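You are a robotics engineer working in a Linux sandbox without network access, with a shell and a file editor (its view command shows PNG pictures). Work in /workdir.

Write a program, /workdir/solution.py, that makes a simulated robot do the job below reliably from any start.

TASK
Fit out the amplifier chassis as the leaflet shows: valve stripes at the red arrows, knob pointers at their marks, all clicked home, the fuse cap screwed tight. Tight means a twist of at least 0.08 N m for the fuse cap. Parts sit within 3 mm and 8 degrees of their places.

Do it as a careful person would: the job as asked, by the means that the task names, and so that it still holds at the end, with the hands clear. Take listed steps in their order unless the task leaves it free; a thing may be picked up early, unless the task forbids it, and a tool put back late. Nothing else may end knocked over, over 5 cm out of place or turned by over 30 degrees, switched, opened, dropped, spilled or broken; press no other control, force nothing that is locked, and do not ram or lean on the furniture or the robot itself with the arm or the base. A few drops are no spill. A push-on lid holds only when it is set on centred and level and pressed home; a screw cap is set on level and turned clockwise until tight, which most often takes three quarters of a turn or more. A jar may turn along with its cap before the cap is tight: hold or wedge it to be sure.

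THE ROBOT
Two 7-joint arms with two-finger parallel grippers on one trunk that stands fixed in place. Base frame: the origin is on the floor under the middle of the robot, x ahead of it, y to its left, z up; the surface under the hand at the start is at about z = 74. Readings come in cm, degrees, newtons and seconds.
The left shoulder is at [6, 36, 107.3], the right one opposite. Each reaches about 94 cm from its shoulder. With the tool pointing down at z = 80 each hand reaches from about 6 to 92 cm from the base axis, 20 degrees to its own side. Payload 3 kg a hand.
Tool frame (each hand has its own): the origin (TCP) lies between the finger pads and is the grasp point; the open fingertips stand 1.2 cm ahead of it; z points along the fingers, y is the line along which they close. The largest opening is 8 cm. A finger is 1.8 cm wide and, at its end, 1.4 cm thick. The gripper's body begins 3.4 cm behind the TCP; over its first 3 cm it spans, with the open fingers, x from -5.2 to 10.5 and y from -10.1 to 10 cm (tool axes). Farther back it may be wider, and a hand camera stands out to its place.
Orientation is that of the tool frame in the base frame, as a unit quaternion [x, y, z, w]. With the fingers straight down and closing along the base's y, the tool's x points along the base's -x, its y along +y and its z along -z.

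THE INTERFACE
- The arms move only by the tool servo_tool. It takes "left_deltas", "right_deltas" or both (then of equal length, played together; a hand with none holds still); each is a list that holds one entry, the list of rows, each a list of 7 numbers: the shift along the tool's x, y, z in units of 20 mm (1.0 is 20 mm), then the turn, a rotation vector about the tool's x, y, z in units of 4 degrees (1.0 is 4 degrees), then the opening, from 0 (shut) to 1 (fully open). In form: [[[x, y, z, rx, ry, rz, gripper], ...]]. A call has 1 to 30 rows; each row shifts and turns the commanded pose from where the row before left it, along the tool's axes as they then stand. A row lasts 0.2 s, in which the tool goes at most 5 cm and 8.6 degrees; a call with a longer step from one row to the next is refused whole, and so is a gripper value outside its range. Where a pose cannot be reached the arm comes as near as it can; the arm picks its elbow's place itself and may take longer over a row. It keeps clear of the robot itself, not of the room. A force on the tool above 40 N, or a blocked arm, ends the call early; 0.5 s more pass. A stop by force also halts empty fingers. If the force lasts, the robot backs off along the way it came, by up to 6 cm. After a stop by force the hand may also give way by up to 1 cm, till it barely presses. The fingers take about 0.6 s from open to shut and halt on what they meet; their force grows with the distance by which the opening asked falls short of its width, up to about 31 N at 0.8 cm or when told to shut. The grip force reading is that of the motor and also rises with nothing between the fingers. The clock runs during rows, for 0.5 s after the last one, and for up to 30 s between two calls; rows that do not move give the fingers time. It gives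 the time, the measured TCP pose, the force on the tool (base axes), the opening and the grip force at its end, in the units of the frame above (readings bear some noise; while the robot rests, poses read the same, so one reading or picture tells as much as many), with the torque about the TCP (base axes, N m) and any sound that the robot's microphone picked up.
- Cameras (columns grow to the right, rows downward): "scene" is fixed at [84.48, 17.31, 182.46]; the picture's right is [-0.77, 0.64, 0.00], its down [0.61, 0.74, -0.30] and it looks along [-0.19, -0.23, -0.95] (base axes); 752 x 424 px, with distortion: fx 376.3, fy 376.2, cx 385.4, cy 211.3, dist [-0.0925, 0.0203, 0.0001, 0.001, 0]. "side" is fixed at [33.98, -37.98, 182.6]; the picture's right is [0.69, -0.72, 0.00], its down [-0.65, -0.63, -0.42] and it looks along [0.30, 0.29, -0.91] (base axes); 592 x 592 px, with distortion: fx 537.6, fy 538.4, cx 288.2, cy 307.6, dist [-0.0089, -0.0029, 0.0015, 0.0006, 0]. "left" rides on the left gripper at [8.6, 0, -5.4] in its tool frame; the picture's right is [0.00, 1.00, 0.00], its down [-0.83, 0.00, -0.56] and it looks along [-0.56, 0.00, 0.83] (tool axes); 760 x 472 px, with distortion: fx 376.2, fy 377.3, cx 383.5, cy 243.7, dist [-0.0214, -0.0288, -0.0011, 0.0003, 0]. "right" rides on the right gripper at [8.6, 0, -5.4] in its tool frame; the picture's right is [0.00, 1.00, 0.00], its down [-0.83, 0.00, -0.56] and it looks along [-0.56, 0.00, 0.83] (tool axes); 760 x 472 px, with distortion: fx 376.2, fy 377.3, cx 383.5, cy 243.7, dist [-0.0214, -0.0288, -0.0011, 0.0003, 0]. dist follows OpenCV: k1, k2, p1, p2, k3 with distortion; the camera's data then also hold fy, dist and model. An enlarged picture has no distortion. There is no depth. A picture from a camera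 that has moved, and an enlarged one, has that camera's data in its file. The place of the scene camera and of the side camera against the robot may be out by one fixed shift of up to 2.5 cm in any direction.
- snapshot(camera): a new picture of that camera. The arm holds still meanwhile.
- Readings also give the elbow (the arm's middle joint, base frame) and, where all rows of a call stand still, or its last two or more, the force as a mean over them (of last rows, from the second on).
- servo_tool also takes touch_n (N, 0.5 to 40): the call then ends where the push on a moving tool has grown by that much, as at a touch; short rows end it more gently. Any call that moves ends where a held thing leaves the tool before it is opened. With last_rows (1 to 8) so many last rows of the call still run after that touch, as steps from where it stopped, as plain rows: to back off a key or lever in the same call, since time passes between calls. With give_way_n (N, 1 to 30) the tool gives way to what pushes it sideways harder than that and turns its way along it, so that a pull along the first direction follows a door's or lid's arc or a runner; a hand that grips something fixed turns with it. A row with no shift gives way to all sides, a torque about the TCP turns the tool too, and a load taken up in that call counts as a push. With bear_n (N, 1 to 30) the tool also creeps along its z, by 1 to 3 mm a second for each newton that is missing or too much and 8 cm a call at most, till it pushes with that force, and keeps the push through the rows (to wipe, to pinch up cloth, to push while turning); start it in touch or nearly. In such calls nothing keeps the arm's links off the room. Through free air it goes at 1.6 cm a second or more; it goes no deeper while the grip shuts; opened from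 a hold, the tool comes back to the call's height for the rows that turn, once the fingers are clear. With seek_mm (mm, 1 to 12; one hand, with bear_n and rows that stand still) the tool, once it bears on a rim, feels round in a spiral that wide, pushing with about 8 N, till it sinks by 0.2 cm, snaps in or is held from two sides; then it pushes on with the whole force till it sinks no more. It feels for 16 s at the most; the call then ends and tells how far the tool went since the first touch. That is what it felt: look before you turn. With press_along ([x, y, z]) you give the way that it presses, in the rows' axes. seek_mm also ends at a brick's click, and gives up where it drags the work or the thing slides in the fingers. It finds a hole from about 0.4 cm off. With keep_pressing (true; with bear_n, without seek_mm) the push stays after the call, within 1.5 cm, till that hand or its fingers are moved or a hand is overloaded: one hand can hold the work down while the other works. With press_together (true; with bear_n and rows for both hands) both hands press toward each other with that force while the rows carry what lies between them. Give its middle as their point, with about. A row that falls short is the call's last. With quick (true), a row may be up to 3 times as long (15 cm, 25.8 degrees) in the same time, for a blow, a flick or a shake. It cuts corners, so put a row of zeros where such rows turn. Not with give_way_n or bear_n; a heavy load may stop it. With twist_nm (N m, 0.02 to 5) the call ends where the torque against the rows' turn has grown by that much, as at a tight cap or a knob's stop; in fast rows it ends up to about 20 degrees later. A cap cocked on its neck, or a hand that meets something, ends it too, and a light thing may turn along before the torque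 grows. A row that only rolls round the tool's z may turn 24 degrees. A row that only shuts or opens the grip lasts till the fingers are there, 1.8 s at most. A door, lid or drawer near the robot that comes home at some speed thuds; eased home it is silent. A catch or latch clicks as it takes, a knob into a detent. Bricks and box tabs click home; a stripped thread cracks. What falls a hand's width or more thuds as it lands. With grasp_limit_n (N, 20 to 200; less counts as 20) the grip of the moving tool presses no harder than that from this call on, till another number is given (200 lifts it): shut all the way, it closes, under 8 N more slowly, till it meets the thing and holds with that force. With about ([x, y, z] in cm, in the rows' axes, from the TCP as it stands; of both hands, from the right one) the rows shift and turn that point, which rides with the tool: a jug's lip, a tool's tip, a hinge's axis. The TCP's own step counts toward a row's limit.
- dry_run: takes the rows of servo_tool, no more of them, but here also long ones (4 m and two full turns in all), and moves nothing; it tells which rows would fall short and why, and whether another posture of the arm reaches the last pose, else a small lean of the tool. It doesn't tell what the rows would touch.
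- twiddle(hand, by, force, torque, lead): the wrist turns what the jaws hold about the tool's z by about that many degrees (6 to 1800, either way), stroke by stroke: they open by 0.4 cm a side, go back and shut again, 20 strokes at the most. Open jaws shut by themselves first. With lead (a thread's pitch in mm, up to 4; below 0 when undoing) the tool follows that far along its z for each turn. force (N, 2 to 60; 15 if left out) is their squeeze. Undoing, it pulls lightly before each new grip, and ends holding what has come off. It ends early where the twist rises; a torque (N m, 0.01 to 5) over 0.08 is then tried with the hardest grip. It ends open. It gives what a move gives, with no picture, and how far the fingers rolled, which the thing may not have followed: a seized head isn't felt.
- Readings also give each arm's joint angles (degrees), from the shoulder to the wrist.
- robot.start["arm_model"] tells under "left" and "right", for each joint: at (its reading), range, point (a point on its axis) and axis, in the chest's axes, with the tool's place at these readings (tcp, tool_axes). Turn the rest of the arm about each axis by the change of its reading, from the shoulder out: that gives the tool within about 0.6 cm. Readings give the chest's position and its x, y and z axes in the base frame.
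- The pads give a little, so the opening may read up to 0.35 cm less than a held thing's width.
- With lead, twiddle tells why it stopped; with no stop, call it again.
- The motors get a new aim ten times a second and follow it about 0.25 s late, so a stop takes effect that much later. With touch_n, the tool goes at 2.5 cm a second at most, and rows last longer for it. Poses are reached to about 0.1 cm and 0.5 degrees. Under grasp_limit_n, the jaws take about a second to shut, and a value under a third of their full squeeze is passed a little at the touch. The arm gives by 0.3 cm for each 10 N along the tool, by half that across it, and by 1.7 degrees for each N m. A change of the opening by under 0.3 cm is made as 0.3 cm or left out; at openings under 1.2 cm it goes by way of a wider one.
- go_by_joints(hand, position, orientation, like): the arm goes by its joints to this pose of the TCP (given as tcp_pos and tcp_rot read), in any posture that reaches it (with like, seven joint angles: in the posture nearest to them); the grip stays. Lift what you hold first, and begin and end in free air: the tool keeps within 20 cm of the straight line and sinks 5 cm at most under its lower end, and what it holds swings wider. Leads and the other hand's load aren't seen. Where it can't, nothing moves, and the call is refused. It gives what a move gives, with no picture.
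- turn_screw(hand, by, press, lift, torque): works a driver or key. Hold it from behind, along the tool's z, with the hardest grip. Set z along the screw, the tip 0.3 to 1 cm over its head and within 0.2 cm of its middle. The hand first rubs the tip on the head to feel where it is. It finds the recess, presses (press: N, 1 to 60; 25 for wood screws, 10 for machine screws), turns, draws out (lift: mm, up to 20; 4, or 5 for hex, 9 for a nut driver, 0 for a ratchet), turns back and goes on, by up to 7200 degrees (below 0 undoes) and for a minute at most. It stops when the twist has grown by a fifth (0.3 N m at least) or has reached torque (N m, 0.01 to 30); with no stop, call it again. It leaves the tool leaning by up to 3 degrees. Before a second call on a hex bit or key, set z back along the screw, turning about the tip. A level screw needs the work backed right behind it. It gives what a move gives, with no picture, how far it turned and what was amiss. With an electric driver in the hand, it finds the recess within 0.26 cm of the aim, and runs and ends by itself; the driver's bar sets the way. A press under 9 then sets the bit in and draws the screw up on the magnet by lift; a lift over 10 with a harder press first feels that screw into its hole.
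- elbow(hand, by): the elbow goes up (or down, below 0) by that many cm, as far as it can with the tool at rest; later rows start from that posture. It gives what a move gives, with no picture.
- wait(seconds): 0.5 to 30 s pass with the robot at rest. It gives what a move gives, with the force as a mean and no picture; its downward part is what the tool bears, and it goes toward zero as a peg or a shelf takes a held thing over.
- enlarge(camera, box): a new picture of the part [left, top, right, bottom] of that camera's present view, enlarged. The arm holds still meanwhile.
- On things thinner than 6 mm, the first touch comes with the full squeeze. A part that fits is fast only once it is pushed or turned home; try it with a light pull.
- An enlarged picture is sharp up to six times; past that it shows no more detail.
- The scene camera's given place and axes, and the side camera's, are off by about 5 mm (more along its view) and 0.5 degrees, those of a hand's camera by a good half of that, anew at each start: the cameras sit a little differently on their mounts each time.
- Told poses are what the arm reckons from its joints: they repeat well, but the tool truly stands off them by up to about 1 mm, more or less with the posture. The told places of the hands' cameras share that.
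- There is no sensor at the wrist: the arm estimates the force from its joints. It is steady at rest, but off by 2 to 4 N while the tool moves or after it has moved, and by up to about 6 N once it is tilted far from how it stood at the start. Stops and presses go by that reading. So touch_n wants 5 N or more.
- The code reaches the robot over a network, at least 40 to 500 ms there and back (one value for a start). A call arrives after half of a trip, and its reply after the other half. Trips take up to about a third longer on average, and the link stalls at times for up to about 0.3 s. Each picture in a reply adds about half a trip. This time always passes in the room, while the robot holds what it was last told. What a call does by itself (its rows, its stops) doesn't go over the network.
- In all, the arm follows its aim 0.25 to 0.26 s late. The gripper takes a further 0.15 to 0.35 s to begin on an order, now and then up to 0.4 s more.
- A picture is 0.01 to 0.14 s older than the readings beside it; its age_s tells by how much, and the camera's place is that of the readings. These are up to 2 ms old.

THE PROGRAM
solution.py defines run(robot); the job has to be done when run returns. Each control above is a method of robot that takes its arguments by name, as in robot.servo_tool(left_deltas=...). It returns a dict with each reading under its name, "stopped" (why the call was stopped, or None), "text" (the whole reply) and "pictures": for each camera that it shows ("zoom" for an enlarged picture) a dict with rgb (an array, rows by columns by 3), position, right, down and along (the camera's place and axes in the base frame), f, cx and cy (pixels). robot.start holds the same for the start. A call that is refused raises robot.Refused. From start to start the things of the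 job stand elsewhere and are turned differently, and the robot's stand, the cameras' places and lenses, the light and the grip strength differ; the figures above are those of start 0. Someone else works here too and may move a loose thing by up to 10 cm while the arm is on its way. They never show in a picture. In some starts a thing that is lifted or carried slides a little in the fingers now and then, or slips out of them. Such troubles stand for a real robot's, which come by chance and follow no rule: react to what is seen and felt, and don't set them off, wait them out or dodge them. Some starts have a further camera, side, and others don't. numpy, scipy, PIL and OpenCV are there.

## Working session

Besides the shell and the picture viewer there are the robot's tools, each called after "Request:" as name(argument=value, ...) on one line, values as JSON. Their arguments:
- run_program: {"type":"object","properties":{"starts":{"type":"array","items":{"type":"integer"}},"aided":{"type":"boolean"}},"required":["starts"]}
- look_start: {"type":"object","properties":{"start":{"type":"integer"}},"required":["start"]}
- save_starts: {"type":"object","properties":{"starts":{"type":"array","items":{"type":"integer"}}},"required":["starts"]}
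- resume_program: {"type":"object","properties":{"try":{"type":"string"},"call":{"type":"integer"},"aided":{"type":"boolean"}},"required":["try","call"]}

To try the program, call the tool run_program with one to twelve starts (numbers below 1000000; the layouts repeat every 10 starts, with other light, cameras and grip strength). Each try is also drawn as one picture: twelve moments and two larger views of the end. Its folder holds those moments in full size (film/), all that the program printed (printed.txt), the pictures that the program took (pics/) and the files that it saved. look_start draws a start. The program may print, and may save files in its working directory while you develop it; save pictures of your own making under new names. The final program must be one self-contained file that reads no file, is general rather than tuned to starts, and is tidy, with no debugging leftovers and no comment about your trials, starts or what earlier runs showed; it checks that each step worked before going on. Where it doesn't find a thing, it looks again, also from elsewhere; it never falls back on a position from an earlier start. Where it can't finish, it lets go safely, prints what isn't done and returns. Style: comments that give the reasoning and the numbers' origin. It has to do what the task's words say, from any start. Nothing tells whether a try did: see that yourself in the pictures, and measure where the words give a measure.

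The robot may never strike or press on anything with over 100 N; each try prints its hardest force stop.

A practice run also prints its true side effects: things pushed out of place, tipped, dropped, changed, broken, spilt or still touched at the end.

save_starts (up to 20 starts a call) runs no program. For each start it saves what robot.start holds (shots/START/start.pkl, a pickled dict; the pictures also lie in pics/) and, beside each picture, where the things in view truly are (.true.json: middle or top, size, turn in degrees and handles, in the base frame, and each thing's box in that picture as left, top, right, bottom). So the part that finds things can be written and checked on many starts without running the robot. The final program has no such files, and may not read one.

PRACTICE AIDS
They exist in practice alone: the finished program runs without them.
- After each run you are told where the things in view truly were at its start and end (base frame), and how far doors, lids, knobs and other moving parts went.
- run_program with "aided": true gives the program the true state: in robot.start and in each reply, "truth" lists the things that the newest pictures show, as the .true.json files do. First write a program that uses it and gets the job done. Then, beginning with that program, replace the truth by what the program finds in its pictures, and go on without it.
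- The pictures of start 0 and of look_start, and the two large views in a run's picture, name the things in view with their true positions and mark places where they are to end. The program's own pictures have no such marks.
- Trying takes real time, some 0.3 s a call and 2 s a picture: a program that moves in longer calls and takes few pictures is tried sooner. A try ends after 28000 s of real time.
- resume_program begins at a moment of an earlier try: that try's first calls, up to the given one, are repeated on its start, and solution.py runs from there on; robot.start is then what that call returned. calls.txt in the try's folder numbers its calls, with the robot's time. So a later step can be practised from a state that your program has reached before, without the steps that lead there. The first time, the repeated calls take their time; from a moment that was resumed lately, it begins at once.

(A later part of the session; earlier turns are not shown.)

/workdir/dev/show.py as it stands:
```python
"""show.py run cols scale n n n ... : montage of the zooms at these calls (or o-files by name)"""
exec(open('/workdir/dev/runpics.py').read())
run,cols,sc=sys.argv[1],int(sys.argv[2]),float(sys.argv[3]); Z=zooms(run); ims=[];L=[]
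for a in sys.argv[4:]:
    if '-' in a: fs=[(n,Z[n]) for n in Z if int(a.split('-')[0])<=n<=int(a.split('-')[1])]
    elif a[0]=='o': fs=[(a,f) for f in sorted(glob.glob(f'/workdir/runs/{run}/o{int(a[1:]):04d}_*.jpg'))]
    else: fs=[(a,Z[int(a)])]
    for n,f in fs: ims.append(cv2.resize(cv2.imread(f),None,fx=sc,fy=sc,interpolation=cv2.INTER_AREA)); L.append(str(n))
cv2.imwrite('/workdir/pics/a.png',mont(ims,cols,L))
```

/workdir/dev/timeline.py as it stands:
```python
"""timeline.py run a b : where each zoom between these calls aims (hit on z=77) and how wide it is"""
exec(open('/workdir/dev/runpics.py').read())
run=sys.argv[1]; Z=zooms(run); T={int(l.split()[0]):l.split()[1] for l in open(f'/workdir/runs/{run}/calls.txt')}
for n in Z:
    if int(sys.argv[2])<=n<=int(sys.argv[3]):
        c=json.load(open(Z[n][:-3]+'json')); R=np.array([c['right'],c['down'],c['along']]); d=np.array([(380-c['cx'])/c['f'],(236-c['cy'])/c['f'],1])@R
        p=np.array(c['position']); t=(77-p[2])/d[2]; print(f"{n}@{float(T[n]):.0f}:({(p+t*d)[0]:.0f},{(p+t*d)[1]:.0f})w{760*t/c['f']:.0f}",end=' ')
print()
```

```bash
cd /workdir && export OMP_NUM_THREADS=1 && python3 dev/timeline.py 043_start133 150 420 2>&1 | cut -c1-170 | head -280
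```

```text
150@460:(89,20)w14 157@476:(54,3)w16 162@489:(53,1)w16 164@494:(54,-0)w15 166@506:(52,0)w14 172@519:(31,-15)w86 177@533:(51,-1)w19 179@539:(53,-0)w19 183@555:(52,1)w19 18
```

```bash
cd /workdir && export OMP_NUM_THREADS=1 && python3 dev/timeline.py 043_start133 0 869 2>&1 | fold -w 200; cat src/70_scout.py
```

```text
3@9:(78,0)w120 5@16:(79,4)w36 7@21:(78,3)w32 9@25:(78,2)w33 11@30:(77,0)w37 17@49:(77,-3)w37 19@54:(78,-5)w32 21@58:(78,-5)w33 23@64:(79,-7)w36 32@97:(55,8)w35 34@102:(55,26)w35 36@105:(55,42)w35 38@1
09:(72,42)w35 40@113:(72,26)w35 42@117:(89,25)w35 44@121:(89,42)w35 46@126:(88,44)w35 48@130:(89,27)w35 50@133:(72,27)w35 52@137:(72,44)w35 54@141:(55,44)w35 56@146:(55,27)w35 58@150:(55,9)w35 60@154:
(88,6)w121 63@166:(55,-11)w35 65@170:(55,-29)w35 67@174:(55,-45)w35 69@178:(72,-45)w35 73@190:(72,-29)w35 75@194:(89,-29)w35 77@197:(89,-46)w35 79@202:(89,-44)w35 81@206:(88,-27)w35 83@210:(72,-27)w35
 85@214:(72,-44)w35 87@218:(55,-44)w35 89@222:(55,-28)w35 91@226:(55,-10)w35 93@230:(89,-12)w121 97@276:(87,29)w20 99@281:(85,27)w20 101@290:(87,30)w19 107@302:(89,11)w39 114@317:(87,11)w25 116@322:(8
3,7)w25 118@327:(89,24)w17 120@334:(90,23)w17 123@345:(89,23)w16 130@373:(89,21)w17 133@382:(90,20)w17 135@390:(89,21)w17 143@423:(89,19)w17 146@432:(90,19)w17 148@439:(89,20)w16 150@460:(89,20)w14 15
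7@476:(54,3)w16 162@489:(53,1)w16 164@494:(54,-0)w15 166@506:(52,0)w14 172@519:(31,-15)w86 177@533:(51,-1)w19 179@539:(53,-0)w19 183@555:(52,1)w19 187@573:(53,-0)w17 193@587:(79,3)w35 200@602:(80,3)w2
3 202@609:(85,1)w25 204@614:(88,7)w26 206@621:(86,36)w18 208@627:(85,35)w18 210@634:(84,36)w16 216@649:(80,-2)w31 223@664:(80,-2)w20 225@672:(85,-6)w23 227@677:(88,-1)w23 229@685:(77,29)w15 231@692:(7
6,28)w15 233@698:(77,28)w13 239@710:(78,8)w31 246@723:(78,9)w18 248@729:(73,8)w18 250@735:(75,36)w15 252@742:(77,36)w15 254@749:(76,36)w13 260@762:(72,5)w29 267@776:(71,5)w17 269@783:(77,2)w18 271@788
:(79,25)w13 273@794:(81,25)w13 276@812:(79,25)w10 278@816:(79,24)w13 280@824:(80,26)w13 282@828:(79,26)w13 283@830:(79,26)w13 285@836:(80,26)w13 288@847:(79,24)w13 290@864:(79,25)w10 294@873:(79,24)w4
1 296@878:(79,25)w42 298@882:(78,25)w41 300@887:(79,26)w41 302@895:(80,23)w13 304@901:(79,21)w13 306@907:(66,22)w9 308@914:(67,23)w9 311@926:(67,21)w7 317@938:(53,6)w12 322@952:(79,21)w13 325@961:(80,
23)w13 327@967:(66,27)w9 329@973:(67,26)w9 331@983:(66,27)w7 337@997:(53,-10)w11 342@1012:(79,21)w13 345@1021:(80,23)w13 349@1040:(87,-38)w16 351@1045:(87,-37)w16 353@1051:(87,-38)w14 360@1068:(90,17)
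w52 368@1092:(80,13)w20 375@1119:(77,8)w20 379@1135:(87,-31)w16 381@1140:(87,-30)w16 383@1146:(87,-31)w14 389@1160:(89,14)w54 397@1184:(80,8)w20 402@1202:(76,2)w20 406@1218:(73,-23)w13 409@1228:(74,-2
3)w13 412@1244:(73,-23)w11 418@1258:(73,-35)w16 423@1271:(73,-31)w13 426@1280:(73,-31)w13 428@1289:(73,-31)w12 435@1306:(77,-21)w39 440@1319:(73,-30)w15 442@1326:(73,-31)w15 444@1333:(73,-30)w13 450@1
346:(69,-5)w32 457@1362:(71,-6)w18 459@1368:(76,-3)w18 461@1374:(78,-6)w18 463@1379:(67,-25)w14 465@1384:(68,-25)w13 468@1398:(67,-24)w12 475@1416:(57,-15)w25 480@1429:(58,-18)w14 482@1435:(58,-17)w14
 484@1439:(58,-18)w12 490@1453:(81,-9)w35 497@1470:(78,-10)w18 499@1476:(73,-10)w18 501@1482:(76,-40)w11 503@1488:(75,-40)w11 505@1492:(76,-41)w9 511@1505:(73,-8)w31 519@1519:(71,-10)w14 521@1525:(66,
-13)w14 523@1532:(63,-44)w9 525@1538:(62,-44)w10 527@1543:(61,-44)w7 529@1548:(62,-44)w9 531@1554:(63,-44)w9 538@1574:(74,-14)w28 578@1748:(68,-38)w9 580@1754:(70,-37)w9 582@1762:(68,-37)w7 590@1780:(
67,13)w23 600@1800:(67,13)w10 602@1807:(71,14)w12 604@1812:(55,5)w9 606@1819:(57,7)w9 608@1825:(56,6)w6 614@1838:(67,6)w23 621@1853:(67,6)w10 623@1860:(69,9)w12 627@1875:(65,40)w9 629@1881:(66,40)w9 6
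31@1886:(66,40)w7 637@1900:(69,-1)w23 644@1916:(69,-1)w10 646@1922:(72,2)w12 650@1937:(54,-28)w9 652@1943:(56,-27)w9 655@1955:(53,-25)w6 662@1972:(68,-2)w23 669@1986:(68,-2)w11 671@1992:(71,-3)w12 673
@1999:(55,-11)w9 675@2004:(57,-9)w8 680@2024:(57,-9)w6 691@2056:(66,-8)w23 698@2071:(67,-9)w10 700@2078:(69,-12)w12 702@2083:(69,9)w12 704@2089:(72,13)w12 706@2093:(87,13)w25 708@2100:(83,7)w25 710@21
03:(75,8)w20 712@2110:(78,13)w20 714@2114:(71,8)w12 716@2120:(70,4)w12 718@2124:(73,2)w20 720@2131:(79,6)w20 722@2134:(87,5)w25 724@2140:(83,0)w25 726@2144:(70,-1)w12 728@2151:(71,3)w12 730@2155:(88,-
1)w23 732@2160:(85,-6)w23 734@2164:(70,-6)w12 736@2170:(71,-3)w12 738@2174:(78,-7)w18 740@2181:(74,-15)w21 742@2185:(69,-12)w12 744@2190:(72,-10)w12 746@2194:(79,-13)w19 748@2200:(76,-18)w19 753@2219:
(76,-10)w18 756@2233:(79,21)w13 758@2241:(80,23)w13 760@2247:(68,10)w12 762@2253:(71,12)w12 764@2257:(87,12)w25 766@2263:(83,7)w25 768@2266:(75,8)w20 770@2273:(78,13)w20 772@2277:(71,8)w12 774@2284:(7
0,4)w12 776@2287:(73,2)w20 778@2295:(79,7)w20 780@2298:(87,5)w25 782@2304:(83,0)w25 784@2308:(70,-1)w12 786@2314:(71,2)w12 788@2318:(88,-2)w23 790@2324:(85,-7)w23 795@2342:(84,6)w24 797@2346:(70,-1)w1
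2 799@2352:(72,-5)w12 801@2355:(78,-8)w18 803@2363:(73,-2)w19 805@2368:(77,-4)w18 807@2372:(70,-7)w12 809@2377:(67,-7)w12 811@2382:(76,-10)w18 813@2388:(78,-13)w19 816@2403:(79,21)w13 818@2410:(80,23)
w13 820@2416:(68,10)w12 822@2423:(71,12)w12 824@2427:(87,12)w25 826@2433:(83,7)w25 828@2436:(75,8)w20 830@2444:(78,14)w20 832@2447:(72,8)w12 834@2454:(70,4)w12 836@2458:(73,2)w20 838@2465:(79,5)w20 84
0@2468:(87,5)w25 842@2474:(83,0)w25 844@2478:(70,-1)w12 846@2484:(71,2)w12 848@2488:(88,-1)w23 850@2494:(85,-7)w23 852@2498:(70,-6)w12 854@2504:(71,-3)w12 856@2508:(78,-7)w18 858@2515:(75,-15)w21 860@
2519:(69,-12)w12 862@2526:(71,-8)w12 864@2530:(79,-13)w19 866@2537:(74,-20)w20 


# ---------------------------------------------------------------------------------------------
# Getting about and looking.  One arm works at a time; the other waits at its home.
# ---------------------------------------------------------------------------------------------

TABLE = np.array([68.0, 0.0, 74.0])      # a point on the table, in the middle of what both arms reach


def seen_from(arm, target, azimuth, slant):
    """A liking for lines of sight with that slant, that far to the side of the one from the shoulder."""
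    wish = np.cos(np.radians(slant)) * UP - np.sin(np.radians(slant)) * heading(bearing(target - arm.shoulder) + azimuth)
    return lambda rays: -angle_between(rays, wish) / 6.0


def unlike(views, part):
    """A liking for lines of sight that add most to the views taken of a part, and show its ends if it lies.

    A picture tells only in which plane through the eye the part's axis lies, so these planes should cross.
    """
    axis, taken = axis_of(part.pose), [place_of(view.camera) - part.place for view in views]
    ends = 4.0 * (part.kind.topsy and part.tilt > 45.0)

    def liking(rays):
        news = [angle_between(rays, ray).clip(0.0, 65.0) / 28.0 + 3.0 * norm(np.cross(unit(np.cross(axis, rays)), unit(np.cross(axis, ray))))
                for ray in taken]
        return np.min(news or [0.0], axis=0) - np.abs(angle_between(rays, UP) - 36.0) / 20.0 + ends * np.abs(rays @ axis).clip(0.0, 0.55)
    return liking


class Scout:
    def __init__(self, robot):
        self.arms = [Arm(robot, "left"), Arm(robot, "right")]
        # Until the chassis is found, this stands for things of any height that may be on the table.
        self.bench = Bench(frame(place=TABLE + (MAT_HEIGHT + CHASSIS_HEIGHT) * UP))
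        self.bench.fixed += 13.0
        self.vantages = itertools.cycle([(45.0, 22.0), (70.0, 29.0), (30.0, 15.0)])  # azimuth and slant of each survey's pictures
        self.misses = 0                                                              # close looks in a row that found no part

    def travel(self, arm, goal):
        room = Room(self.bench, arm.load)
        for mover, pose in [(other, other.home) for other in self.arms if other is not arm] + [(arm, goal)]:
            for attempt in range(4):  # a row that falls short is a call's last
                if mover.is_at(pose):
                    break
                if mover.wound or attempt == 2:
                    mover.unwind()
                if why := mover.follow(room.route(mover, pose)):
                    raise Mishap(f"the {mover.side} arm was stopped on its way: {why}", place_of(mover.tool))
        if not arm.is_at(goal):
            raise Mishap(f"the {arm.side} arm doesn't reach {place_of(goal).round()}")

    def look(self, arms, target, width, distance, liking, part=None):
        """A picture of a point, or of the part there, from the best place that a hand can get to."""
        room = Room(self.bench, part)
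        azimuth, slant, farther = grid(np.arange(0, 360, 15), np.arange(8, 58, 7), [0, 5, 10]).T
        choices = []
        for arm in arms:
            tools = arm.viewpoints(target, azimuth, slant, distance + farther)
            eyes = place_of(tools @ arm.lens)
            way = norm(place_of(tools) - place_of(arm.tool)) / 40.0 + angle_between(tools[:, :3, 0], arm.tool[:3, 0]) / 180.0
            costs = 2.0 * arm.posture(tools)[0] + 0.15 * farther + way - liking(unit(eyes - target))
            if part:
                costs += 6.0 * room.hidden(part.kind.hull(part.pose)[::5], eyes)
            costs[room.shortfall(arm, tools) > -1.0] = np.inf
            choices.append((costs.min(), arm, tools[costs.argmin()]))
        cost, arm, tool = min(choices, key=lambda choice: choice[0])
        if np.isinf(cost):
            return []
        self.travel(arm, tool)
        return [arm.picture(target, width)]

    def arm_for(self, point):
        return min(self.arms, key=lambda arm: norm(point - arm.shoulder))

    def locate(self, uncalibrated=()):
        """Find the chassis in a wide picture; then fit it in close ones, and with it these arms' cameras.  Gives those."""
        for azimuth, arm in itertools.product((0.0, 40.0, -40.0), self.arms):
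            target = TABLE + [0.0, 8.0 * arm.sign, 5.0]
            chassis = find_chassis(self.look([arm], target, 200.0, 42.0, seen_from(arm, target, azimuth, 25.0)), TABLE)
            if chassis is None:
                continue
            if not uncalibrated:  # its height is known by then
                chassis[2, 3] = self.bench.chassis[2, 3]
            self.bench.move_chassis(chassis)
            views = []
            for arm in sorted(self.arms, key=lambda other: other is not arm):
                target = place_of(chassis) + [0.0, 4.0 * arm.sign, 0.0]
                # Only views from different distances tell an error along the camera's axis from one of height.
                for side, slant, distance in ((65, 36, 21), (0, 8, 42), (0, 45, 32), (-65, 36, 21)):
                    views += self.look([arm], target, 30.0, distance, seen_from(arm, target, side, slant))
            for view in views:
                self.bench.mask(view)
            chassis = calibrate(views, chassis, uncalibrated, 5.0 if uncalibrated else 0.002)
            if all(sight_chassis(view, chassis) is not None for view in views):
                self.bench.move_chassis(chassis)
                return views
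        raise Mishap("the chassis is nowhere to be seen")

    def set_up(self):
        """Calibrate the cameras on the chassis.  Pictures leave its height in doubt by 0.3 cm, so that is felt too."""
        views = self.locate(self.arms)
        spot = self.bench.chassis @ frame(DOWN, [-3.9, 3.5, 1.35])  # the shut fingertips on its top, 0.8 cm from any socket
        arm = self.arm_for(place_of(spot))
        arm.aperture = 0.0
        self.travel(arm, shifted(spot, 1.0 * UP))
        arm.glide(shifted(spot, -0.8 * UP), 0.085, touch_n=5.0)
        pressed = shifted(arm.tool, -0.5 * UP)  # after a touch the hand gives way; this bears on again with 5 to 10 N
        arm.glide(pressed, 0.1)
        # Of what is seen, what is felt and what the table's given height makes it, the middle value holds.
        error = np.median([0.0, arm.tool[2, 3] - spot[2, 3], TABLE[2] - self.bench.table])
        arm.follow(arm.between(pressed, shifted(spot, 4.0 * UP), 1.0))
        arm.aperture = 8.0
        self.bench.move_chassis(calibrate(views, shifted(self.bench.chassis, error * UP), self.arms, 0.002))

    def survey(self):
        """Picture the table around the chassis, patch by patch and from two sides, other ones each time, and map it."""
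        middle, views, wide = place_of(self.bench.chassis), [], []
        azimuth, slant = next(self.vantages)
        for arm in sorted(self.arms, key=lambda arm: arm.is_at(arm.home)):
            patches = [(-21, 9), (-21, 27), (-21, 44), (-4, 44), (-4, 27), (13, 27), (13, 44)]
            targets = [middle + [x, y * arm.sign, -3.8] for x, y in patches]
            for side, order in ((azimuth, targets), (-azimuth, targets[::-1])):
                for target in order:
                    views += self.look([arm], target, 36.0, 38.0, seen_from(arm, target, side, slant))
            target = middle + [0.0, 12.0 * arm.sign, 0.0]
            wide += self.look([arm], target, 200.0, 42.0, seen_from(arm, target, 0.0, 25.0))
        self.bench.find_furniture(views + wide)
        self.bench.find_anew(views, middle + [-4.0, 0.0, 0.0], (27.0, 55.0))

    def search_near(self, point):
        """Look around a point for the parts that are missing, also on the chassis."""
        target, arm, views = np.r_[point[:2], self.bench.supports()[cells_of(point)] + 1.0], self.arm_for(point), []
        for side, slant in ((60, 29), (0, 8), (0, 36), (-60, 29)):
            views += self.look([arm], target, 42.0, 36.0, seen_from(arm, target, side, slant))
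        self.bench.find_anew(views, target, (14.7, 14.7))

    def study(self, part, views=()):
        """Look at a part closely, from more sides until its pose and its right end are sure and its mark is read."""
        kind, views = part.kind, list(views)
        part.marked, sure = part.marked and part.fast, False  # a part that is fast keeps its spin, even if its mark is hidden
        for count in range(2, 6):
            for _ in range(count - len(views)):
                views += self.look(self.arms, part.place, kind.length + 8.0, 20.0, unlike(views, part), part)
            for view in views:
                self.bench.mask(view, part)
            flips = (0.0, 180.0) if kind.topsy and not part.seat else (0.0,)
            poses = np.array([polish(views, kind, part.pose @ frame(turn([flip, 0.0, 0.0]))) for flip in flips])
            merits = agreement(views, kind.shape, poses, bonus=1 / 300)  # the wrong way round it leaves a bore unexplained
            pose = poses[merits.argmax()]
            score = agreement(views, kind.shape, pose[None])[0]
            sure = score > SURE and (part.seat or self.bench.possible(kind, pose[None], part)[0])
            if sure:
                self.bench.put(part, self.bench.settle(views, kind, pose))
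                if len(flips) > 1 and np.ptp(merits) < 0.11 or count == 2 and score < SURE + 0.25:
                    continue
                if not kind.mark or part.tilt > 45.0:
                    break
                if (pose := read_mark(views, kind, part.pose)) is not None:
                    part.pose, part.marked = pose, True
                    break
            elif count > 2:
                break
        self.misses = 0 if sure else self.misses + 1
        if not sure:
            raise Lost(part, "isn't where it was")
```

```bash
cd /workdir && export OMP_NUM_THREADS=1 && python3 dev/show.py 043_start133 3 0.55 271 273 276 278 280 288 290 294 296 302 304 345 && sed -n 270,305p runs/043_start133/calls.txt | cut -c1-200
```

```text
270 787.5 s servo_tool
271 787.9 s enlarge
272 794.2 s servo_tool
273 794.5 s enlarge
274 809.4 s servo_tool
275 811.5 s servo_tool
276 811.8 s enlarge
277 815.7 s servo_tool
278 816.0 s enlarge
279 823.2 s servo_tool
280 823.5 s enlarge
281 827.9 s servo_tool
282 828.2 s enlarge
283 829.5 s enlarge
284 835.4 s servo_tool
285 835.8 s enlarge
286 843.2 s servo_tool
287 846.2 s servo_tool
288 846.6 s enlarge
289 863.7 s servo_tool
290 864.1 s enlarge
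291 865.3 s servo_tool
292 867.6 s servo_tool
293 873.0 s servo_tool
294 873.4 s enlarge
295 877.4 s servo_tool
296 877.7 s enlarge
297 881.2 s servo_tool
298 881.6 s enlarge
299 886.2 s servo_tool
300 886.6 s enlarge
301 894.8 s servo_tool
302 895.2 s enlarge
303 901.0 s servo_tool
304 901.4 s enlarge
305 906.8 s servo_tool
```

View /workdir/pics/a.png

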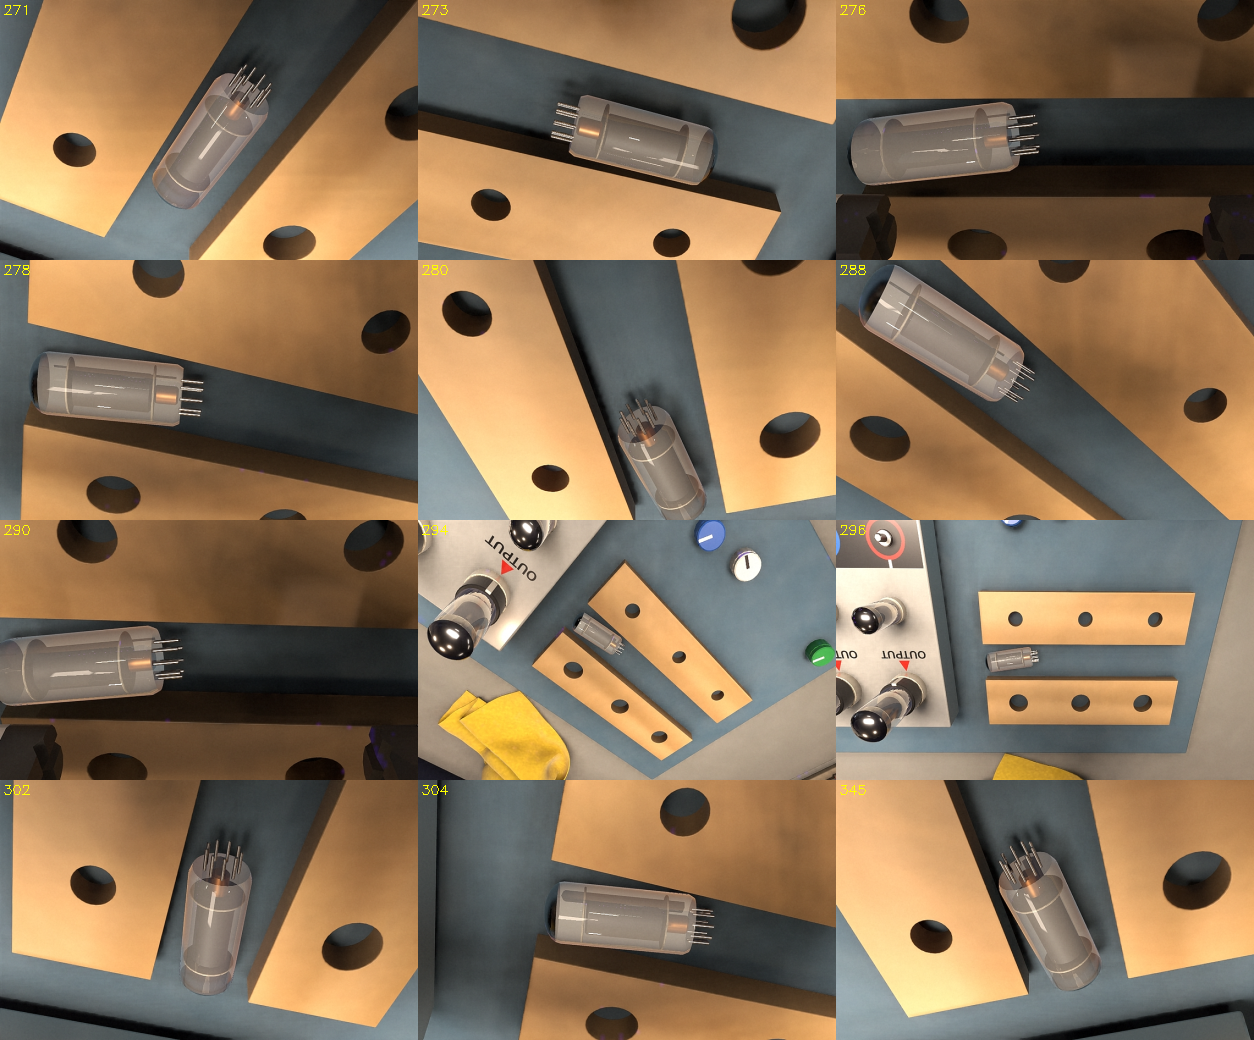

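```bash
cd /workdir && cat dev/runpics.py | head -60; cat src/50_arm.py
```

```text
exec(open("/workdir/dev/env.py").read())
import json,re
def zooms(run):
    """call number -> picture dict"""
    calls=[l.split() for l in open(f'/workdir/runs/{run}/calls.txt')]
    ns=[int(c[0]) for c in calls if 'enlarge' in c]
    fs=sorted(glob.glob(f'/workdir/runs/{run}/pics/*_zoom.png'),key=lambda f:int(os.path.basename(f).split('_')[0]))
    return dict(zip(ns,fs))
def pic(f):
    d=json.load(open(f[:-3]+'json')); d['rgb']=cv2.imread(f)[:,:,::-1].copy(); return d
import pickle
def run_arms(run):
    A={}
    for f in sorted(glob.glob(f'/workdir/runs/{run}/k*.pkl')):
        d=pickle.load(open(f,'rb'))
        if d['side'] not in A: a=A[d['side']]=FakeArm(d['side']); a.mount,a.white,a.load=d['mount'],d['white'],None; a.lens=np.linalg.inv(d['tool'])@d['told']
    return A
def run_view(run,n,target,cache={}):
    if run not in cache: cache[run]=zooms(run),run_arms(run),{int(l.split()[0]):l for l in open(f'/workdir/runs/{run}/calls.txt')}
    Z,A,C=cache[run]; arm=A['left' if 'left' in C[n] else 'right']; v=View(pic(Z[n]),arm,np.asarray(target,float)); return v
def kept(run,name='held'):
    Z=zooms(run)
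    for f in sorted(glob.glob(f'/workdir/runs/{run}/k*_{name}.pkl')):
        d=pickle.load(open(f,'rb')); a=FakeArm(d['side']); a.mount,a.white,a.tool,a.load=d['mount'],d['white'],d['tool'],None
        v=View(pic(Z[d['n']]),a,place_of(d['guess']))
        for finger in np.split(fingers(d['opening'] + 0.1), 2): v.hide(carry(v.tool, finger * [1.15, 1.0, 1.0] + 0.1 * UP))
        yield d,v,{q.kind.name:q.kind for q in SEATS}[d['kind']]


# ---------------------------------------------------------------------------------------------
# An arm with its hand and camera
# ---------------------------------------------------------------------------------------------

class Mishap(Exception):
    """A step didn't work out.  With a place, things there may not be as they were thought to be."""

    def __init__(self, why, place=None):
        super().__init__(why)
        self.place = place


class Lost(Mishap):
    """A part isn't where, or as, it was thought to be."""

    def __init__(self, part, why):
        super().__init__(f"the {part.kind.name} {why}", part.place)
        part.seat, part.fast = None, False


class Moved(Mishap):
    """The chassis has been moved."""


class Missing(Mishap):
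    """No part has been found for a seat."""

    def __init__(self, seat):
        super().__init__(f"no {seat.kind.name} is to be seen")
        self.seat = seat


class Stuck(Mishap):
    """The hands can't get at a part."""


def finger_points():
    """The skin of the finger on the +y side, from its pad; it thickens towards the hand."""
    points = []
    for z in (1.2, 0.7, 0.1, -0.6, -1.4, -2.3, -3.2):
        thick = np.interp(z, [-2.3, 1.2], [2.6, 1.4])
        points += [grid([-0.95, 0.95], [0.0, thick / 2, thick], [z]), grid([-0.32, 0.32], [0.0, thick], [z])]
    return np.concatenate(points)


def body_points():
    """The skin of the gripper's body, the box on its back, the camera with its bracket and the wrist."""
    across = np.linspace(-10.1, 10.1, 17)
    points = [grid([-2.1, -0.7, 0.7, 2.1], across, [-3.4]), grid([-5.2, -3.8], [-1.7, 0.0, 1.7], [-4.9, -6.6, -8.3])]
    points += [grid([-half, half], across, [z]) for z, half in ((-4.8, 2.3), (-6.3, 2.5), (-8.0, 2.8), (-10.0, 3.2))]
    points += [grid([x], [-2.2, -0.7, 0.7, 2.2], [z]) for x, z in
               ((4.5, -8.6), (6.0, -7.8), (7.6, -6.6), (8.6, -5.6), (9.7, -5.2), (10.6, -6.2), (11.3, -7.3), (9.5, -9.0))]
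    return np.concatenate(points + [circle(0, 0, z, 4.7, 14)[:, :3] for z in (-11.0, -13.5, -16.0)])


FINGER, BODY = finger_points(), body_points()
BOWL = np.concatenate([circle(0, 0, -np.cos(a), np.sin(a), n)[:, :3] for a, n in ((0.0, 1), (0.6, 7), (1.2, 11))])


def fingers(openings):
    """The skins of both fingers in the tool's frame, for one opening or for each of several."""
    one = FINGER + np.multiply.outer(openings, [0.0, 0.5, 0.0])[..., None, :]
    return np.concatenate([one, one * [1, -1, 1]], axis=-2)


class Arm:
    def __init__(self, robot, side):
        self.robot, self.side, self.reply = robot, side, robot.start
        self.sign = 1.0 if side == "left" else -1.0
        self.shoulder = np.add(robot.start["chest position"], robot.start["arm_model"][side]["point"][0])
        camera = robot.start["pictures"][side]
        told = frame(np.transpose([camera[k] for k in ("right", "down", "along")]), camera["position"])
        self.lens = np.linalg.inv(self.tool) @ told
        self.f, self.centre = camera["f"], np.array([camera["cx"], camera["cy"]])
        self.size = np.array(camera["rgb"].shape[1::-1])
        self.mount, self.white = np.eye(4), np.ones(3)  # the camera's errors; calibrate() sets them
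        self.aperture = 8.0                             # the opening asked
        self.load, self.hold = None, None               # the part in the fingers, and its pose in the tool's frame
        self.touched = None                             # the part that it took last
        self.home = frame(DOWN, self.shoulder + [32.0, 12.0 * self.sign, 0.0])  # clear of the other arm's work

    @property
    def tool(self):
        return frame(Rotation.from_quat(self.reply[self.side + "_tcp_rot"]).as_matrix(), self.reply[self.side + "_tcp_pos"])

    @property
    def opening(self):
        return self.reply[self.side + "_opening"]

    @property
    def wound(self):
        """Whether joints 1 and 3, which line up when the upper arm is upright, have turned far against each other."""
        return abs(self.reply[self.side + "_joint angles"][2]) > 80.0

    def is_at(self, pose):
        error = np.linalg.inv(pose) @ self.tool
        return norm(place_of(error)) < 0.25 and np.degrees(Rotation.from_matrix(error[:3, :3]).magnitude()) < 1.5

    # ---- what it can reach

    def posture(self, poses):
        """The strain (infinite out of reach) and the skin of the wrist for these poses of the tool.

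        The lengths and ranges are those of robot.start["arm_model"]: upper arm 32.66, forearm 39.28
        with a kink of 12.1 degrees, and the last joint's axis 8.8 from the wrist, 20.7 behind the
        TCP.  The elbow is taken to stand upright over the line from shoulder to wrist.
        """
        along, x = axis_of(poses), poses[..., :3, 0]
        flange = place_of(poses) - 20.7 * along
        forearm = unit(flange - self.shoulder)
        for _ in range(8):
            back = unit(dot(forearm, along)[..., None] * along - forearm)
            wrist = flange + 8.8 * back
            reach, out = norm(wrist - self.shoulder), unit((wrist - self.shoulder) * [1, 1, 0])
            bend = np.arccos(np.clip((reach ** 2 + 39.28 ** 2 - 32.66 ** 2) / (2 * reach * 39.28), -1, 1))
            pitch = (np.arccos((wrist - self.shoulder)[..., 2] / reach) + bend + np.radians(12.1))[..., None]
            forearm = np.sin(pitch) * out + np.cos(pitch) * UP
        left = np.cross(along, back)
        roll, flex = angle_between(left, np.cross(UP, out)), angle_between(forearm, along)
        twist = wrap(self.sign * np.degrees(np.arctan2(-dot(np.cross(back, x), along), dot(back, x))) + 45.0)
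        # Each of these runs from 0, where it is easy, to 1 at a limit that leaves some room to spare.
        strains = np.stack([(reach - 66.0) / 5.8, (32.0 - reach) / 8.0, (roll - 50.0) / 50.0, (35.0 - flex) / 20.0,
                            (flex - 130.0) / 30.0, (np.abs(twist) - 110.0) / 40.0,
                            (-self.sign * poses[..., 1, 3] - 8.0) / 16.0]).clip(0.0)
        strain = np.where(strains.max(0) < 1.0, np.square(strains).sum(0), np.inf)
        joints = np.stack([wrist, wrist + 8.0 * left, wrist + 7.0 * left - 11.0 * forearm, flange], axis=-2)
        return strain, (joints[..., None, :] + 5.8 * BOWL).reshape(joints.shape[:-2] + (-1, 3))

    def between(self, start, goal, stride):
        """Poses from one to another, turning the way round that the last joint's range allows."""
        ends = []
        for pose in (start, goal):
            lean = swing(-UP, axis_of(pose))
            yaw = bearing((turn(-lean) @ pose[:3, :3] @ DOWN)[:, 0])
            middle = bearing(place_of(pose) - self.shoulder) - 45.0 * self.sign
            ends.append(np.r_[place_of(pose), lean, middle + wrap(yaw - middle)])
        way = ends[1] - ends[0]
        degrees = min(8.0, 3.0 * stride)  # a row may turn by 8.6 degrees
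        steps = np.linspace(*ends, int(max(norm(way[:3]) / stride, (norm(way[3:6]) + abs(way[6])) / degrees)) + 2)
        return frame(turn(steps[:, 3:6]) @ yawed(steps[:, 6]) @ DOWN, steps[:, :3])

    # ---- moving

    def follow(self, poses, **how):
        """Go through these poses from the first one on.  Tells why the arm stopped early, if it did."""
        steps = np.linalg.inv(poses[:-1]) @ poses[1:]
        rows = np.c_[place_of(steps) / 2.0, Rotation.from_matrix(steps[:, :3, :3]).as_rotvec(degrees=True) / 4.0,
                     np.full(len(steps), self.aperture / 8.0)]
        for first in range(0, len(rows), 30):
            self.reply = self.robot.servo_tool(**{self.side + "_deltas": [rows[first:first + 30].tolist()]}, **how)
            self.listen()
            self.check_load()
            if self.reply["stopped"]:
                break
        return self.reply["stopped"]

    def listen(self):
        """A part snaps as it goes home, and pops if it comes loose again."""
        sounds = re.findall("snap|pop", " ".join(re.findall("heard.*", self.reply["text"])))
        if sounds and self.touched:
            self.touched.fast = sounds[-1] == "snap"

    def check_load(self):
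        if self.load and (self.opening < self.load.kind.radius or "left the tool" in (self.reply["stopped"] or "")):
            part, self.load = self.load, None
            part.pose = self.tool @ self.hold
            raise Lost(part, "slipped out of the fingers")

    def glide(self, goal, stride=3.0, **how):
        return self.follow(self.between(self.tool, goal, stride), **how)

    def push(self, goal, force):
        """Go on in short rows until the push has grown by that much.

        If it never does, the arm may be left bent like a spring; that is taken out again.
        """
        if not self.glide(goal, 0.11, touch_n=force):
            self.follow(self.between(goal, self.tool, 0.5))

    def unwind(self):
        """Rise well above the bench and go home by the joints, into the posture of the start."""
        self.glide(shifted(self.tool, max(102.0 - self.tool[2, 3], 0.0) * UP), 2.0)
        for _ in range(2):
            try:
                self.reply = self.robot.go_by_joints(hand=self.side, position=place_of(self.home).tolist(),
                                                     orientation=Rotation.from_matrix(self.home[:3, :3]).as_quat().tolist(),
                                                     like=self.robot.start[self.side + "_joint angles"])
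                return self.check_load()
            except self.robot.Refused:
                self.glide(self.home)

    def grip(self, aperture):
        self.aperture = aperture
        self.follow(np.array([self.tool] * 2))

    # ---- looking

    def viewpoints(self, target, azimuth, slant, distance):
        """Poses of the tool from which the camera looks at a point along these headings and slants."""
        axes = yawed(azimuth) @ turn(np.outer(20.0 - slant, [0, 1, 0])) @ DOWN  # 20 degrees in, the fingers are out of the way
        ray = heading(azimuth) * np.sin(np.radians(slant))[:, None] - np.outer(np.cos(np.radians(slant)), UP)
        return frame(axes, target - distance[:, None] * ray - axes @ place_of(self.lens))

    def picture(self, target, width):
        """An enlarged picture that is about that many cm wide at a point."""
        x, y, depth = carry(np.linalg.inv(self.tool @ self.lens), [target])[0]
        half = self.size / 2 * np.clip(width * self.f / depth / self.size[0], 1 / 6, 1)
        middle = np.clip(self.centre + self.f * np.array([x, y]) / depth, half, self.size - half)
        reply = self.robot.enlarge(camera=self.side, box=[int(v) for v in np.r_[middle - half, middle + half]])
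        view = View(reply["pictures"]["zoom"], self, target)
        for finger in np.split(fingers(self.opening + 0.1), 2):
            view.hide(carry(view.tool, finger * [1.15, 1.0, 1.0] + 0.1 * UP))
        return view
```

```bash
cd /workdir && cat src/25_things.py; ls dev
```

```text
# ---------------------------------------------------------------------------------------------
# The things of the job.  Their sizes were measured in close pictures from the hands' cameras.
# ---------------------------------------------------------------------------------------------

@dataclass(eq=False)
class Kind:
    name: str
    shape: Turned
    body: tuple              # (from, to, radius) of the stretches of its hull, from the foot up
    stations: tuple          # heights on its axis at which the fingers may take it
    sunk: float = 0.0        # how deep its foot lies under the top of the holder that it comes in
    mark: str = ""           # "stripe" or "pointer"; that lies on the +x side of the part's frame
    ink: int = 1             # 1 for a light mark, -1 for a dark one
    stands: bool = True      # whether it can stand on its foot
    topsy: bool = False      # and on its head

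    @property
    def length(self):
        return self.shape.length

    @property
    def radius(self):
        return max(radius for _, _, radius in self.body)

    @cached_property
    def skin(self):
        """Points all over its hull, closer together than the cells of a height map."""
        hoops = [(z, radius) for z0, z1, radius in self.body for z in np.linspace(z0, z1, 2 + int((z1 - z0) / 0.12))]
        hoops += [(z, r) for z0, z1, radius in self.body for z in (z0, z1) for r in np.arange(0.0, radius, 0.12)]
        return np.concatenate([circle(0, 0, z - self.length / 2, radius, 80)[:, :3] for z, radius in hoops])

    def foot(self, pose):
        return place_of(pose) - self.length / 2 * axis_of(pose)

    def hull(self, pose):
        """Points on hoops around it."""
        rims = [circle(0, 0, z - self.length / 2, radius, 12)[:, :3]
                for z0, z1, radius in self.body for z in np.linspace(z0, z1, 2 + int((z1 - z0) / 1.5))]
        return carry(pose, np.concatenate(rims))


def large_valve(name, length, colour):
    low, high = 3.1 + np.multiply([0.197, 0.745], length - 3.1)  # the mica discs at the ends of its anode
    dome = length - 0.58
    shape = Turned(length, solids=[(1.21, 3.09, 1.58), (low, high, 0.86)], glass=[(3.14, dome, 1.36)], dome=(dome, 1.36),
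                   rings=[(1.21, 1.58), (3.09, 1.58), (3.14, 1.36), (low, 1.25), (high, 1.25), (dome, 1.36)],
                   paint=[(colour, 1.21, 3.09, 1.58)])
    return Kind(name, shape, ((0.0, 1.2, 1.0), (1.2, 3.1, 1.58), (3.1, length, 1.38)),
                stations=(length - 1.5, length - 2.5, length / 2, 2.1), sunk=1.15, mark="stripe")


def knob(name, colour, length=1.8, radius=1.13, bore=0.35, **more):
    shape = Turned(length, solids=[(0.0, length - 0.45, radius), (length - 0.45, length - 0.03, radius - 0.04)],
                   rings=[(0.0, bore), (0.0, radius), (length - 0.45, radius), (length - 0.03, radius - 0.04)],
                   paint=[(colour, length, length, 0.7), (colour.replace("cream", "grey"), 0.0, length - 0.2, radius)])
    return Kind(name, shape, ((0.0, length, radius),), stations=(length - 0.7, length - 0.3), topsy=True, **more)


OUTPUT_VALVE = large_valve("output valve", 9.3, "dark")
RECTIFIER = large_valve("rectifier valve", 7.7, "orange")
SMALL_VALVE = Kind("small valve",
                   Turned(5.7, solids=[(1.75, 4.46, 0.62)], glass=[(0.7, 5.3, 0.96)], dome=(5.3, 0.96),
                          rings=[(1.75, 0.9), (4.46, 0.9), (5.3, 0.96)], paint=[("mirror", 1.9, 4.3, 0.62)]),
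                   ((0.0, 0.7, 0.6), (0.7, 5.7, 0.98)), stations=(4.5, 3.7, 2.9), sunk=0.7)
CAN = Kind("screening can",
           Turned(6.5, solids=[(0.0, 6.5, 1.38)], paint=[("mirror", 0.5, 6.0, 1.38), ("mirror", 6.5, 6.5, 0.95)],
                  rings=[(0.0, 1.38), (0.0, 1.17), (6.17, 1.38), (6.5, 1.37), (6.5, 0.49)]),
           ((0.0, 6.5, 1.39),), stations=(5.3, 4.3, 3.3), topsy=True)
CAPACITOR = Kind("filter capacitor",
                 Turned(5.8, solids=[(0.06, 5.55, 1.74)], sinks=True, paint=[("blue", 0.3, 4.4, 1.74), ("yellow", 4.8, 5.0, 1.74)],
                        rings=[(0.06, 1.74), (4.64, 1.74), (5.15, 1.74), (5.55, 1.74), (5.8, 1.35)]),
                 ((0.0, 5.8, 1.75),), stations=(4.6, 3.8, 2.9), topsy=True)
FUSE = Kind("fuse",
            Turned(3.2, solids=[(0.0, 0.5, 0.3), (2.7, 3.2, 0.3)], glass=[(0.5, 2.7, 0.28)], sinks=True,
                   rings=[(z, 0.3) for z in (0.0, 0.5, 2.7, 3.2)], paint=[("mirror", 0.0, 0.5, 0.3), ("mirror", 2.7, 3.2, 0.3)]),
            ((0.0, 3.2, 0.3),), stations=(3.0,), sunk=1.2, stands=False)
FUSE_CAP = knob("fuse cap", "dark", length=2.15, radius=1.17, bore=0.8)
KNOBS = [knob(f"{name} knob", colour, mark="pointer", ink=ink) for name, colour, ink in
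         [("red", "red", 1), ("blue", "blue", 1), ("green", "green", 1), ("yellow", "yellow", -1), ("white", "cream", -1)]]


@dataclass(eq=False)
class Seat:
    kind: Kind
    spot: tuple              # on the chassis' top, in the chassis' frame
    mouth: float             # height over the top at which the part's foot first meets something
    depth: float             # height of its foot over the top when it is home
    entered: float           # a light push leaves it under this height over its home only if it is past all rims
    facing: float = None     # where its mark has to point, from the chassis' x
    clicks: bool = True
    lean: float = 5.5        # how far it may lean there

    def pose(self, chassis, foot=None, spin=None):
        """The part's pose when home, or with its foot at another height or with another spin."""
        height = (self.depth if foot is None else foot) + self.kind.length / 2
        return chassis @ frame(yawed((self.facing or 0.0) if spin is None else spin), [*self.spot, height])


# The chassis' frame is at the middle of its top, with x from the knobs to the large valves.
LARGE_SOCKETS = [(5.6, 12.5), (5.6, 6.0), (5.6, -0.5)]
SMALL_SOCKETS = [(-1.8, 12.5), (-1.8, 6.5), (-1.8, 0.5)]
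CLAMPS = [(-1.8, -5.8), (-1.8, -12.4)]
SHAFTS = [(-7.3, 13.0 - 5.3 * k) for k in range(5)]
HOLDER = (-7.6, -13.5)
FITTINGS = [(LARGE_SOCKETS, 1.75, 1.25), (SMALL_SOCKETS, 1.15, 0.85), (CLAMPS, 2.15, 1.5), (SHAFTS, 0.5, 1.45),
            ([HOLDER], 0.8, 2.2)]  # with their radii and heights
TRANSFORMER = ((2.8, 10.0), (-15.0, -6.5), (0.0, 6.1))

# The leaflet's steps, in its order.  Stripes face the arrows in front of the sockets; the knobs'
# marks lie behind them.  The heights were felt with the parts; a valve's pins bind as high up as
# its socket's rim, so that only the firm push tells whether they have entered.
SEATS = [*(Seat(kind, spot, 1.24, 0.35, 1.3, 180.0) for kind, spot in zip((OUTPUT_VALVE, OUTPUT_VALVE, RECTIFIER), LARGE_SOCKETS)),
         *(Seat(SMALL_VALVE, spot, 0.84, 0.35, 1.0, lean=2.5) for spot in SMALL_SOCKETS),  # or the can won't go over it
         *(Seat(CAN, spot, 6.05, 0.15, 0.45) for spot in SMALL_SOCKETS),
         *(Seat(CAPACITOR, spot, 1.5, 0.1, 1.28) for spot in CLAMPS),
         Seat(FUSE, HOLDER, 2.2, 0.1, 1.2, clicks=False, lean=12.0), Seat(FUSE_CAP, HOLDER, 3.3, 1.52, 0.58, clicks=False),
         *(Seat(kind, spot, 1.42, 0.4, 0.5, 0.0) for kind, spot in zip(KNOBS, SHAFTS))]

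CHASSIS = Flat([*(circle(*spot, 0.07, r) for spot in SHAFTS for r in (1.569, 1.248)),
                *(circle(*spot, 1.31, r) for spot in LARGE_SOCKETS for r in (1.686, 0.957)),
                *(circle(*spot, 0.91, r) for spot in SMALL_SOCKETS for r in (1.109, 0.647)),
                *(circle(*spot, 1.56, r) for spot in CLAMPS for r in (2.084, 1.847)),
                line((-5.14, -15, 0.07), (-5.14, 15, 0.07), 20)])
CHASSIS_OUTLINE = Flat([rectangle((-10, 10), (-16, 16), 0.0), line((-5.14, -15, 0), (-5.14, 15, 0), 30),
                        *(circle(*spot, 0.0, 1.4, 8) for spot in SHAFTS),
                        *(circle(*spot, 1.24, 0.96, 8) for spot in LARGE_SOCKETS),
                        *(circle(*spot, 1.49, 1.85, 12) for spot in CLAMPS)])
CHASSIS_HEIGHT, MAT_HEIGHT = 4.5, 0.8


@dataclass(eq=False)
class Holder:
    """A wooden block with holes, in which parts come.  Its frame is at the middle of its top."""
    width: float
    length: float
    height: float
    holes: tuple
    bore: float
    takes: tuple

    @cached_property
    def shape(self):
        x, y = self.width / 2, self.length / 2
        spots = grid([0.5 - x, x - 0.5], np.linspace(0.5 - y, y - 0.5, 8), [0.0])
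        return Flat([rectangle((-x, x), (-y, y), 0.0, 0.5)], [("wood", spots)])


HOLDERS = [Holder(5.4, 21.0, 1.4, (-7.0, 0.0, 7.0), 1.1, (OUTPUT_VALVE, RECTIFIER)),
           Holder(5.0, 21.0, 1.2, (-7.0, 0.0, 7.0), 0.7, (SMALL_VALVE,)),
           Holder(3.6, 3.6, 1.2, (0.0,), 0.4, (FUSE,))]

# An A3 sheet that leans back by 30 degrees; its frame is on the table under the middle of its foot.
LEAFLET_CORNERS = np.array([(0.0, -21.0, 1.0), (0.0, 21.0, 1.0), (14.85, 21.0, 26.7), (14.85, -21.0, 26.7)])
LEAFLET = Flat([line(a, b, 30) for a, b in zip(LEAFLET_CORNERS, np.roll(LEAFLET_CORNERS, 1, 0))])
arm0.py
base.py
brief.sh
cal0.py
cap_t.py
ch.pkl
ch2.pkl
ch3.pkl
collect.py
data.py
devtail.py
endcheck.py
endmeasure.py
ends.py
env.py
exp_drag.py
exp_end.py
exp_tip.py
h1.py
h2.py
h3.py
held_t.py
inst.pkl
io_.py
log.sh
look.py
m_ch.py
m_ch2.py
m_ch3.py
m_f.py
m_p.py
mc.py
meas.py
mkresume.py
mont.py
p3.py
p4.py
plan_t.py
probes.py
prof.py
prof2.py
prof3.py
ptr.py
ptr2.py
regress.py
replay.py
runpics.py
show.py
sub.py
t.py
t2.py
t3.py
timeline.py
trials.sh
world0.pkl
world1.pkl
world11.pkl
world14.pkl
world17.pkl
world2.pkl
world3.pkl
world4.pkl
world5.pkl
world6.pkl
world7.pkl
world8.pkl
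world9.pkl
wp.py
x_cap.py
x_nip.py
x_nip2.py
x_nip3.py
x_press.py
x_reach.py
x_resumed.py
x_vantage.py
```

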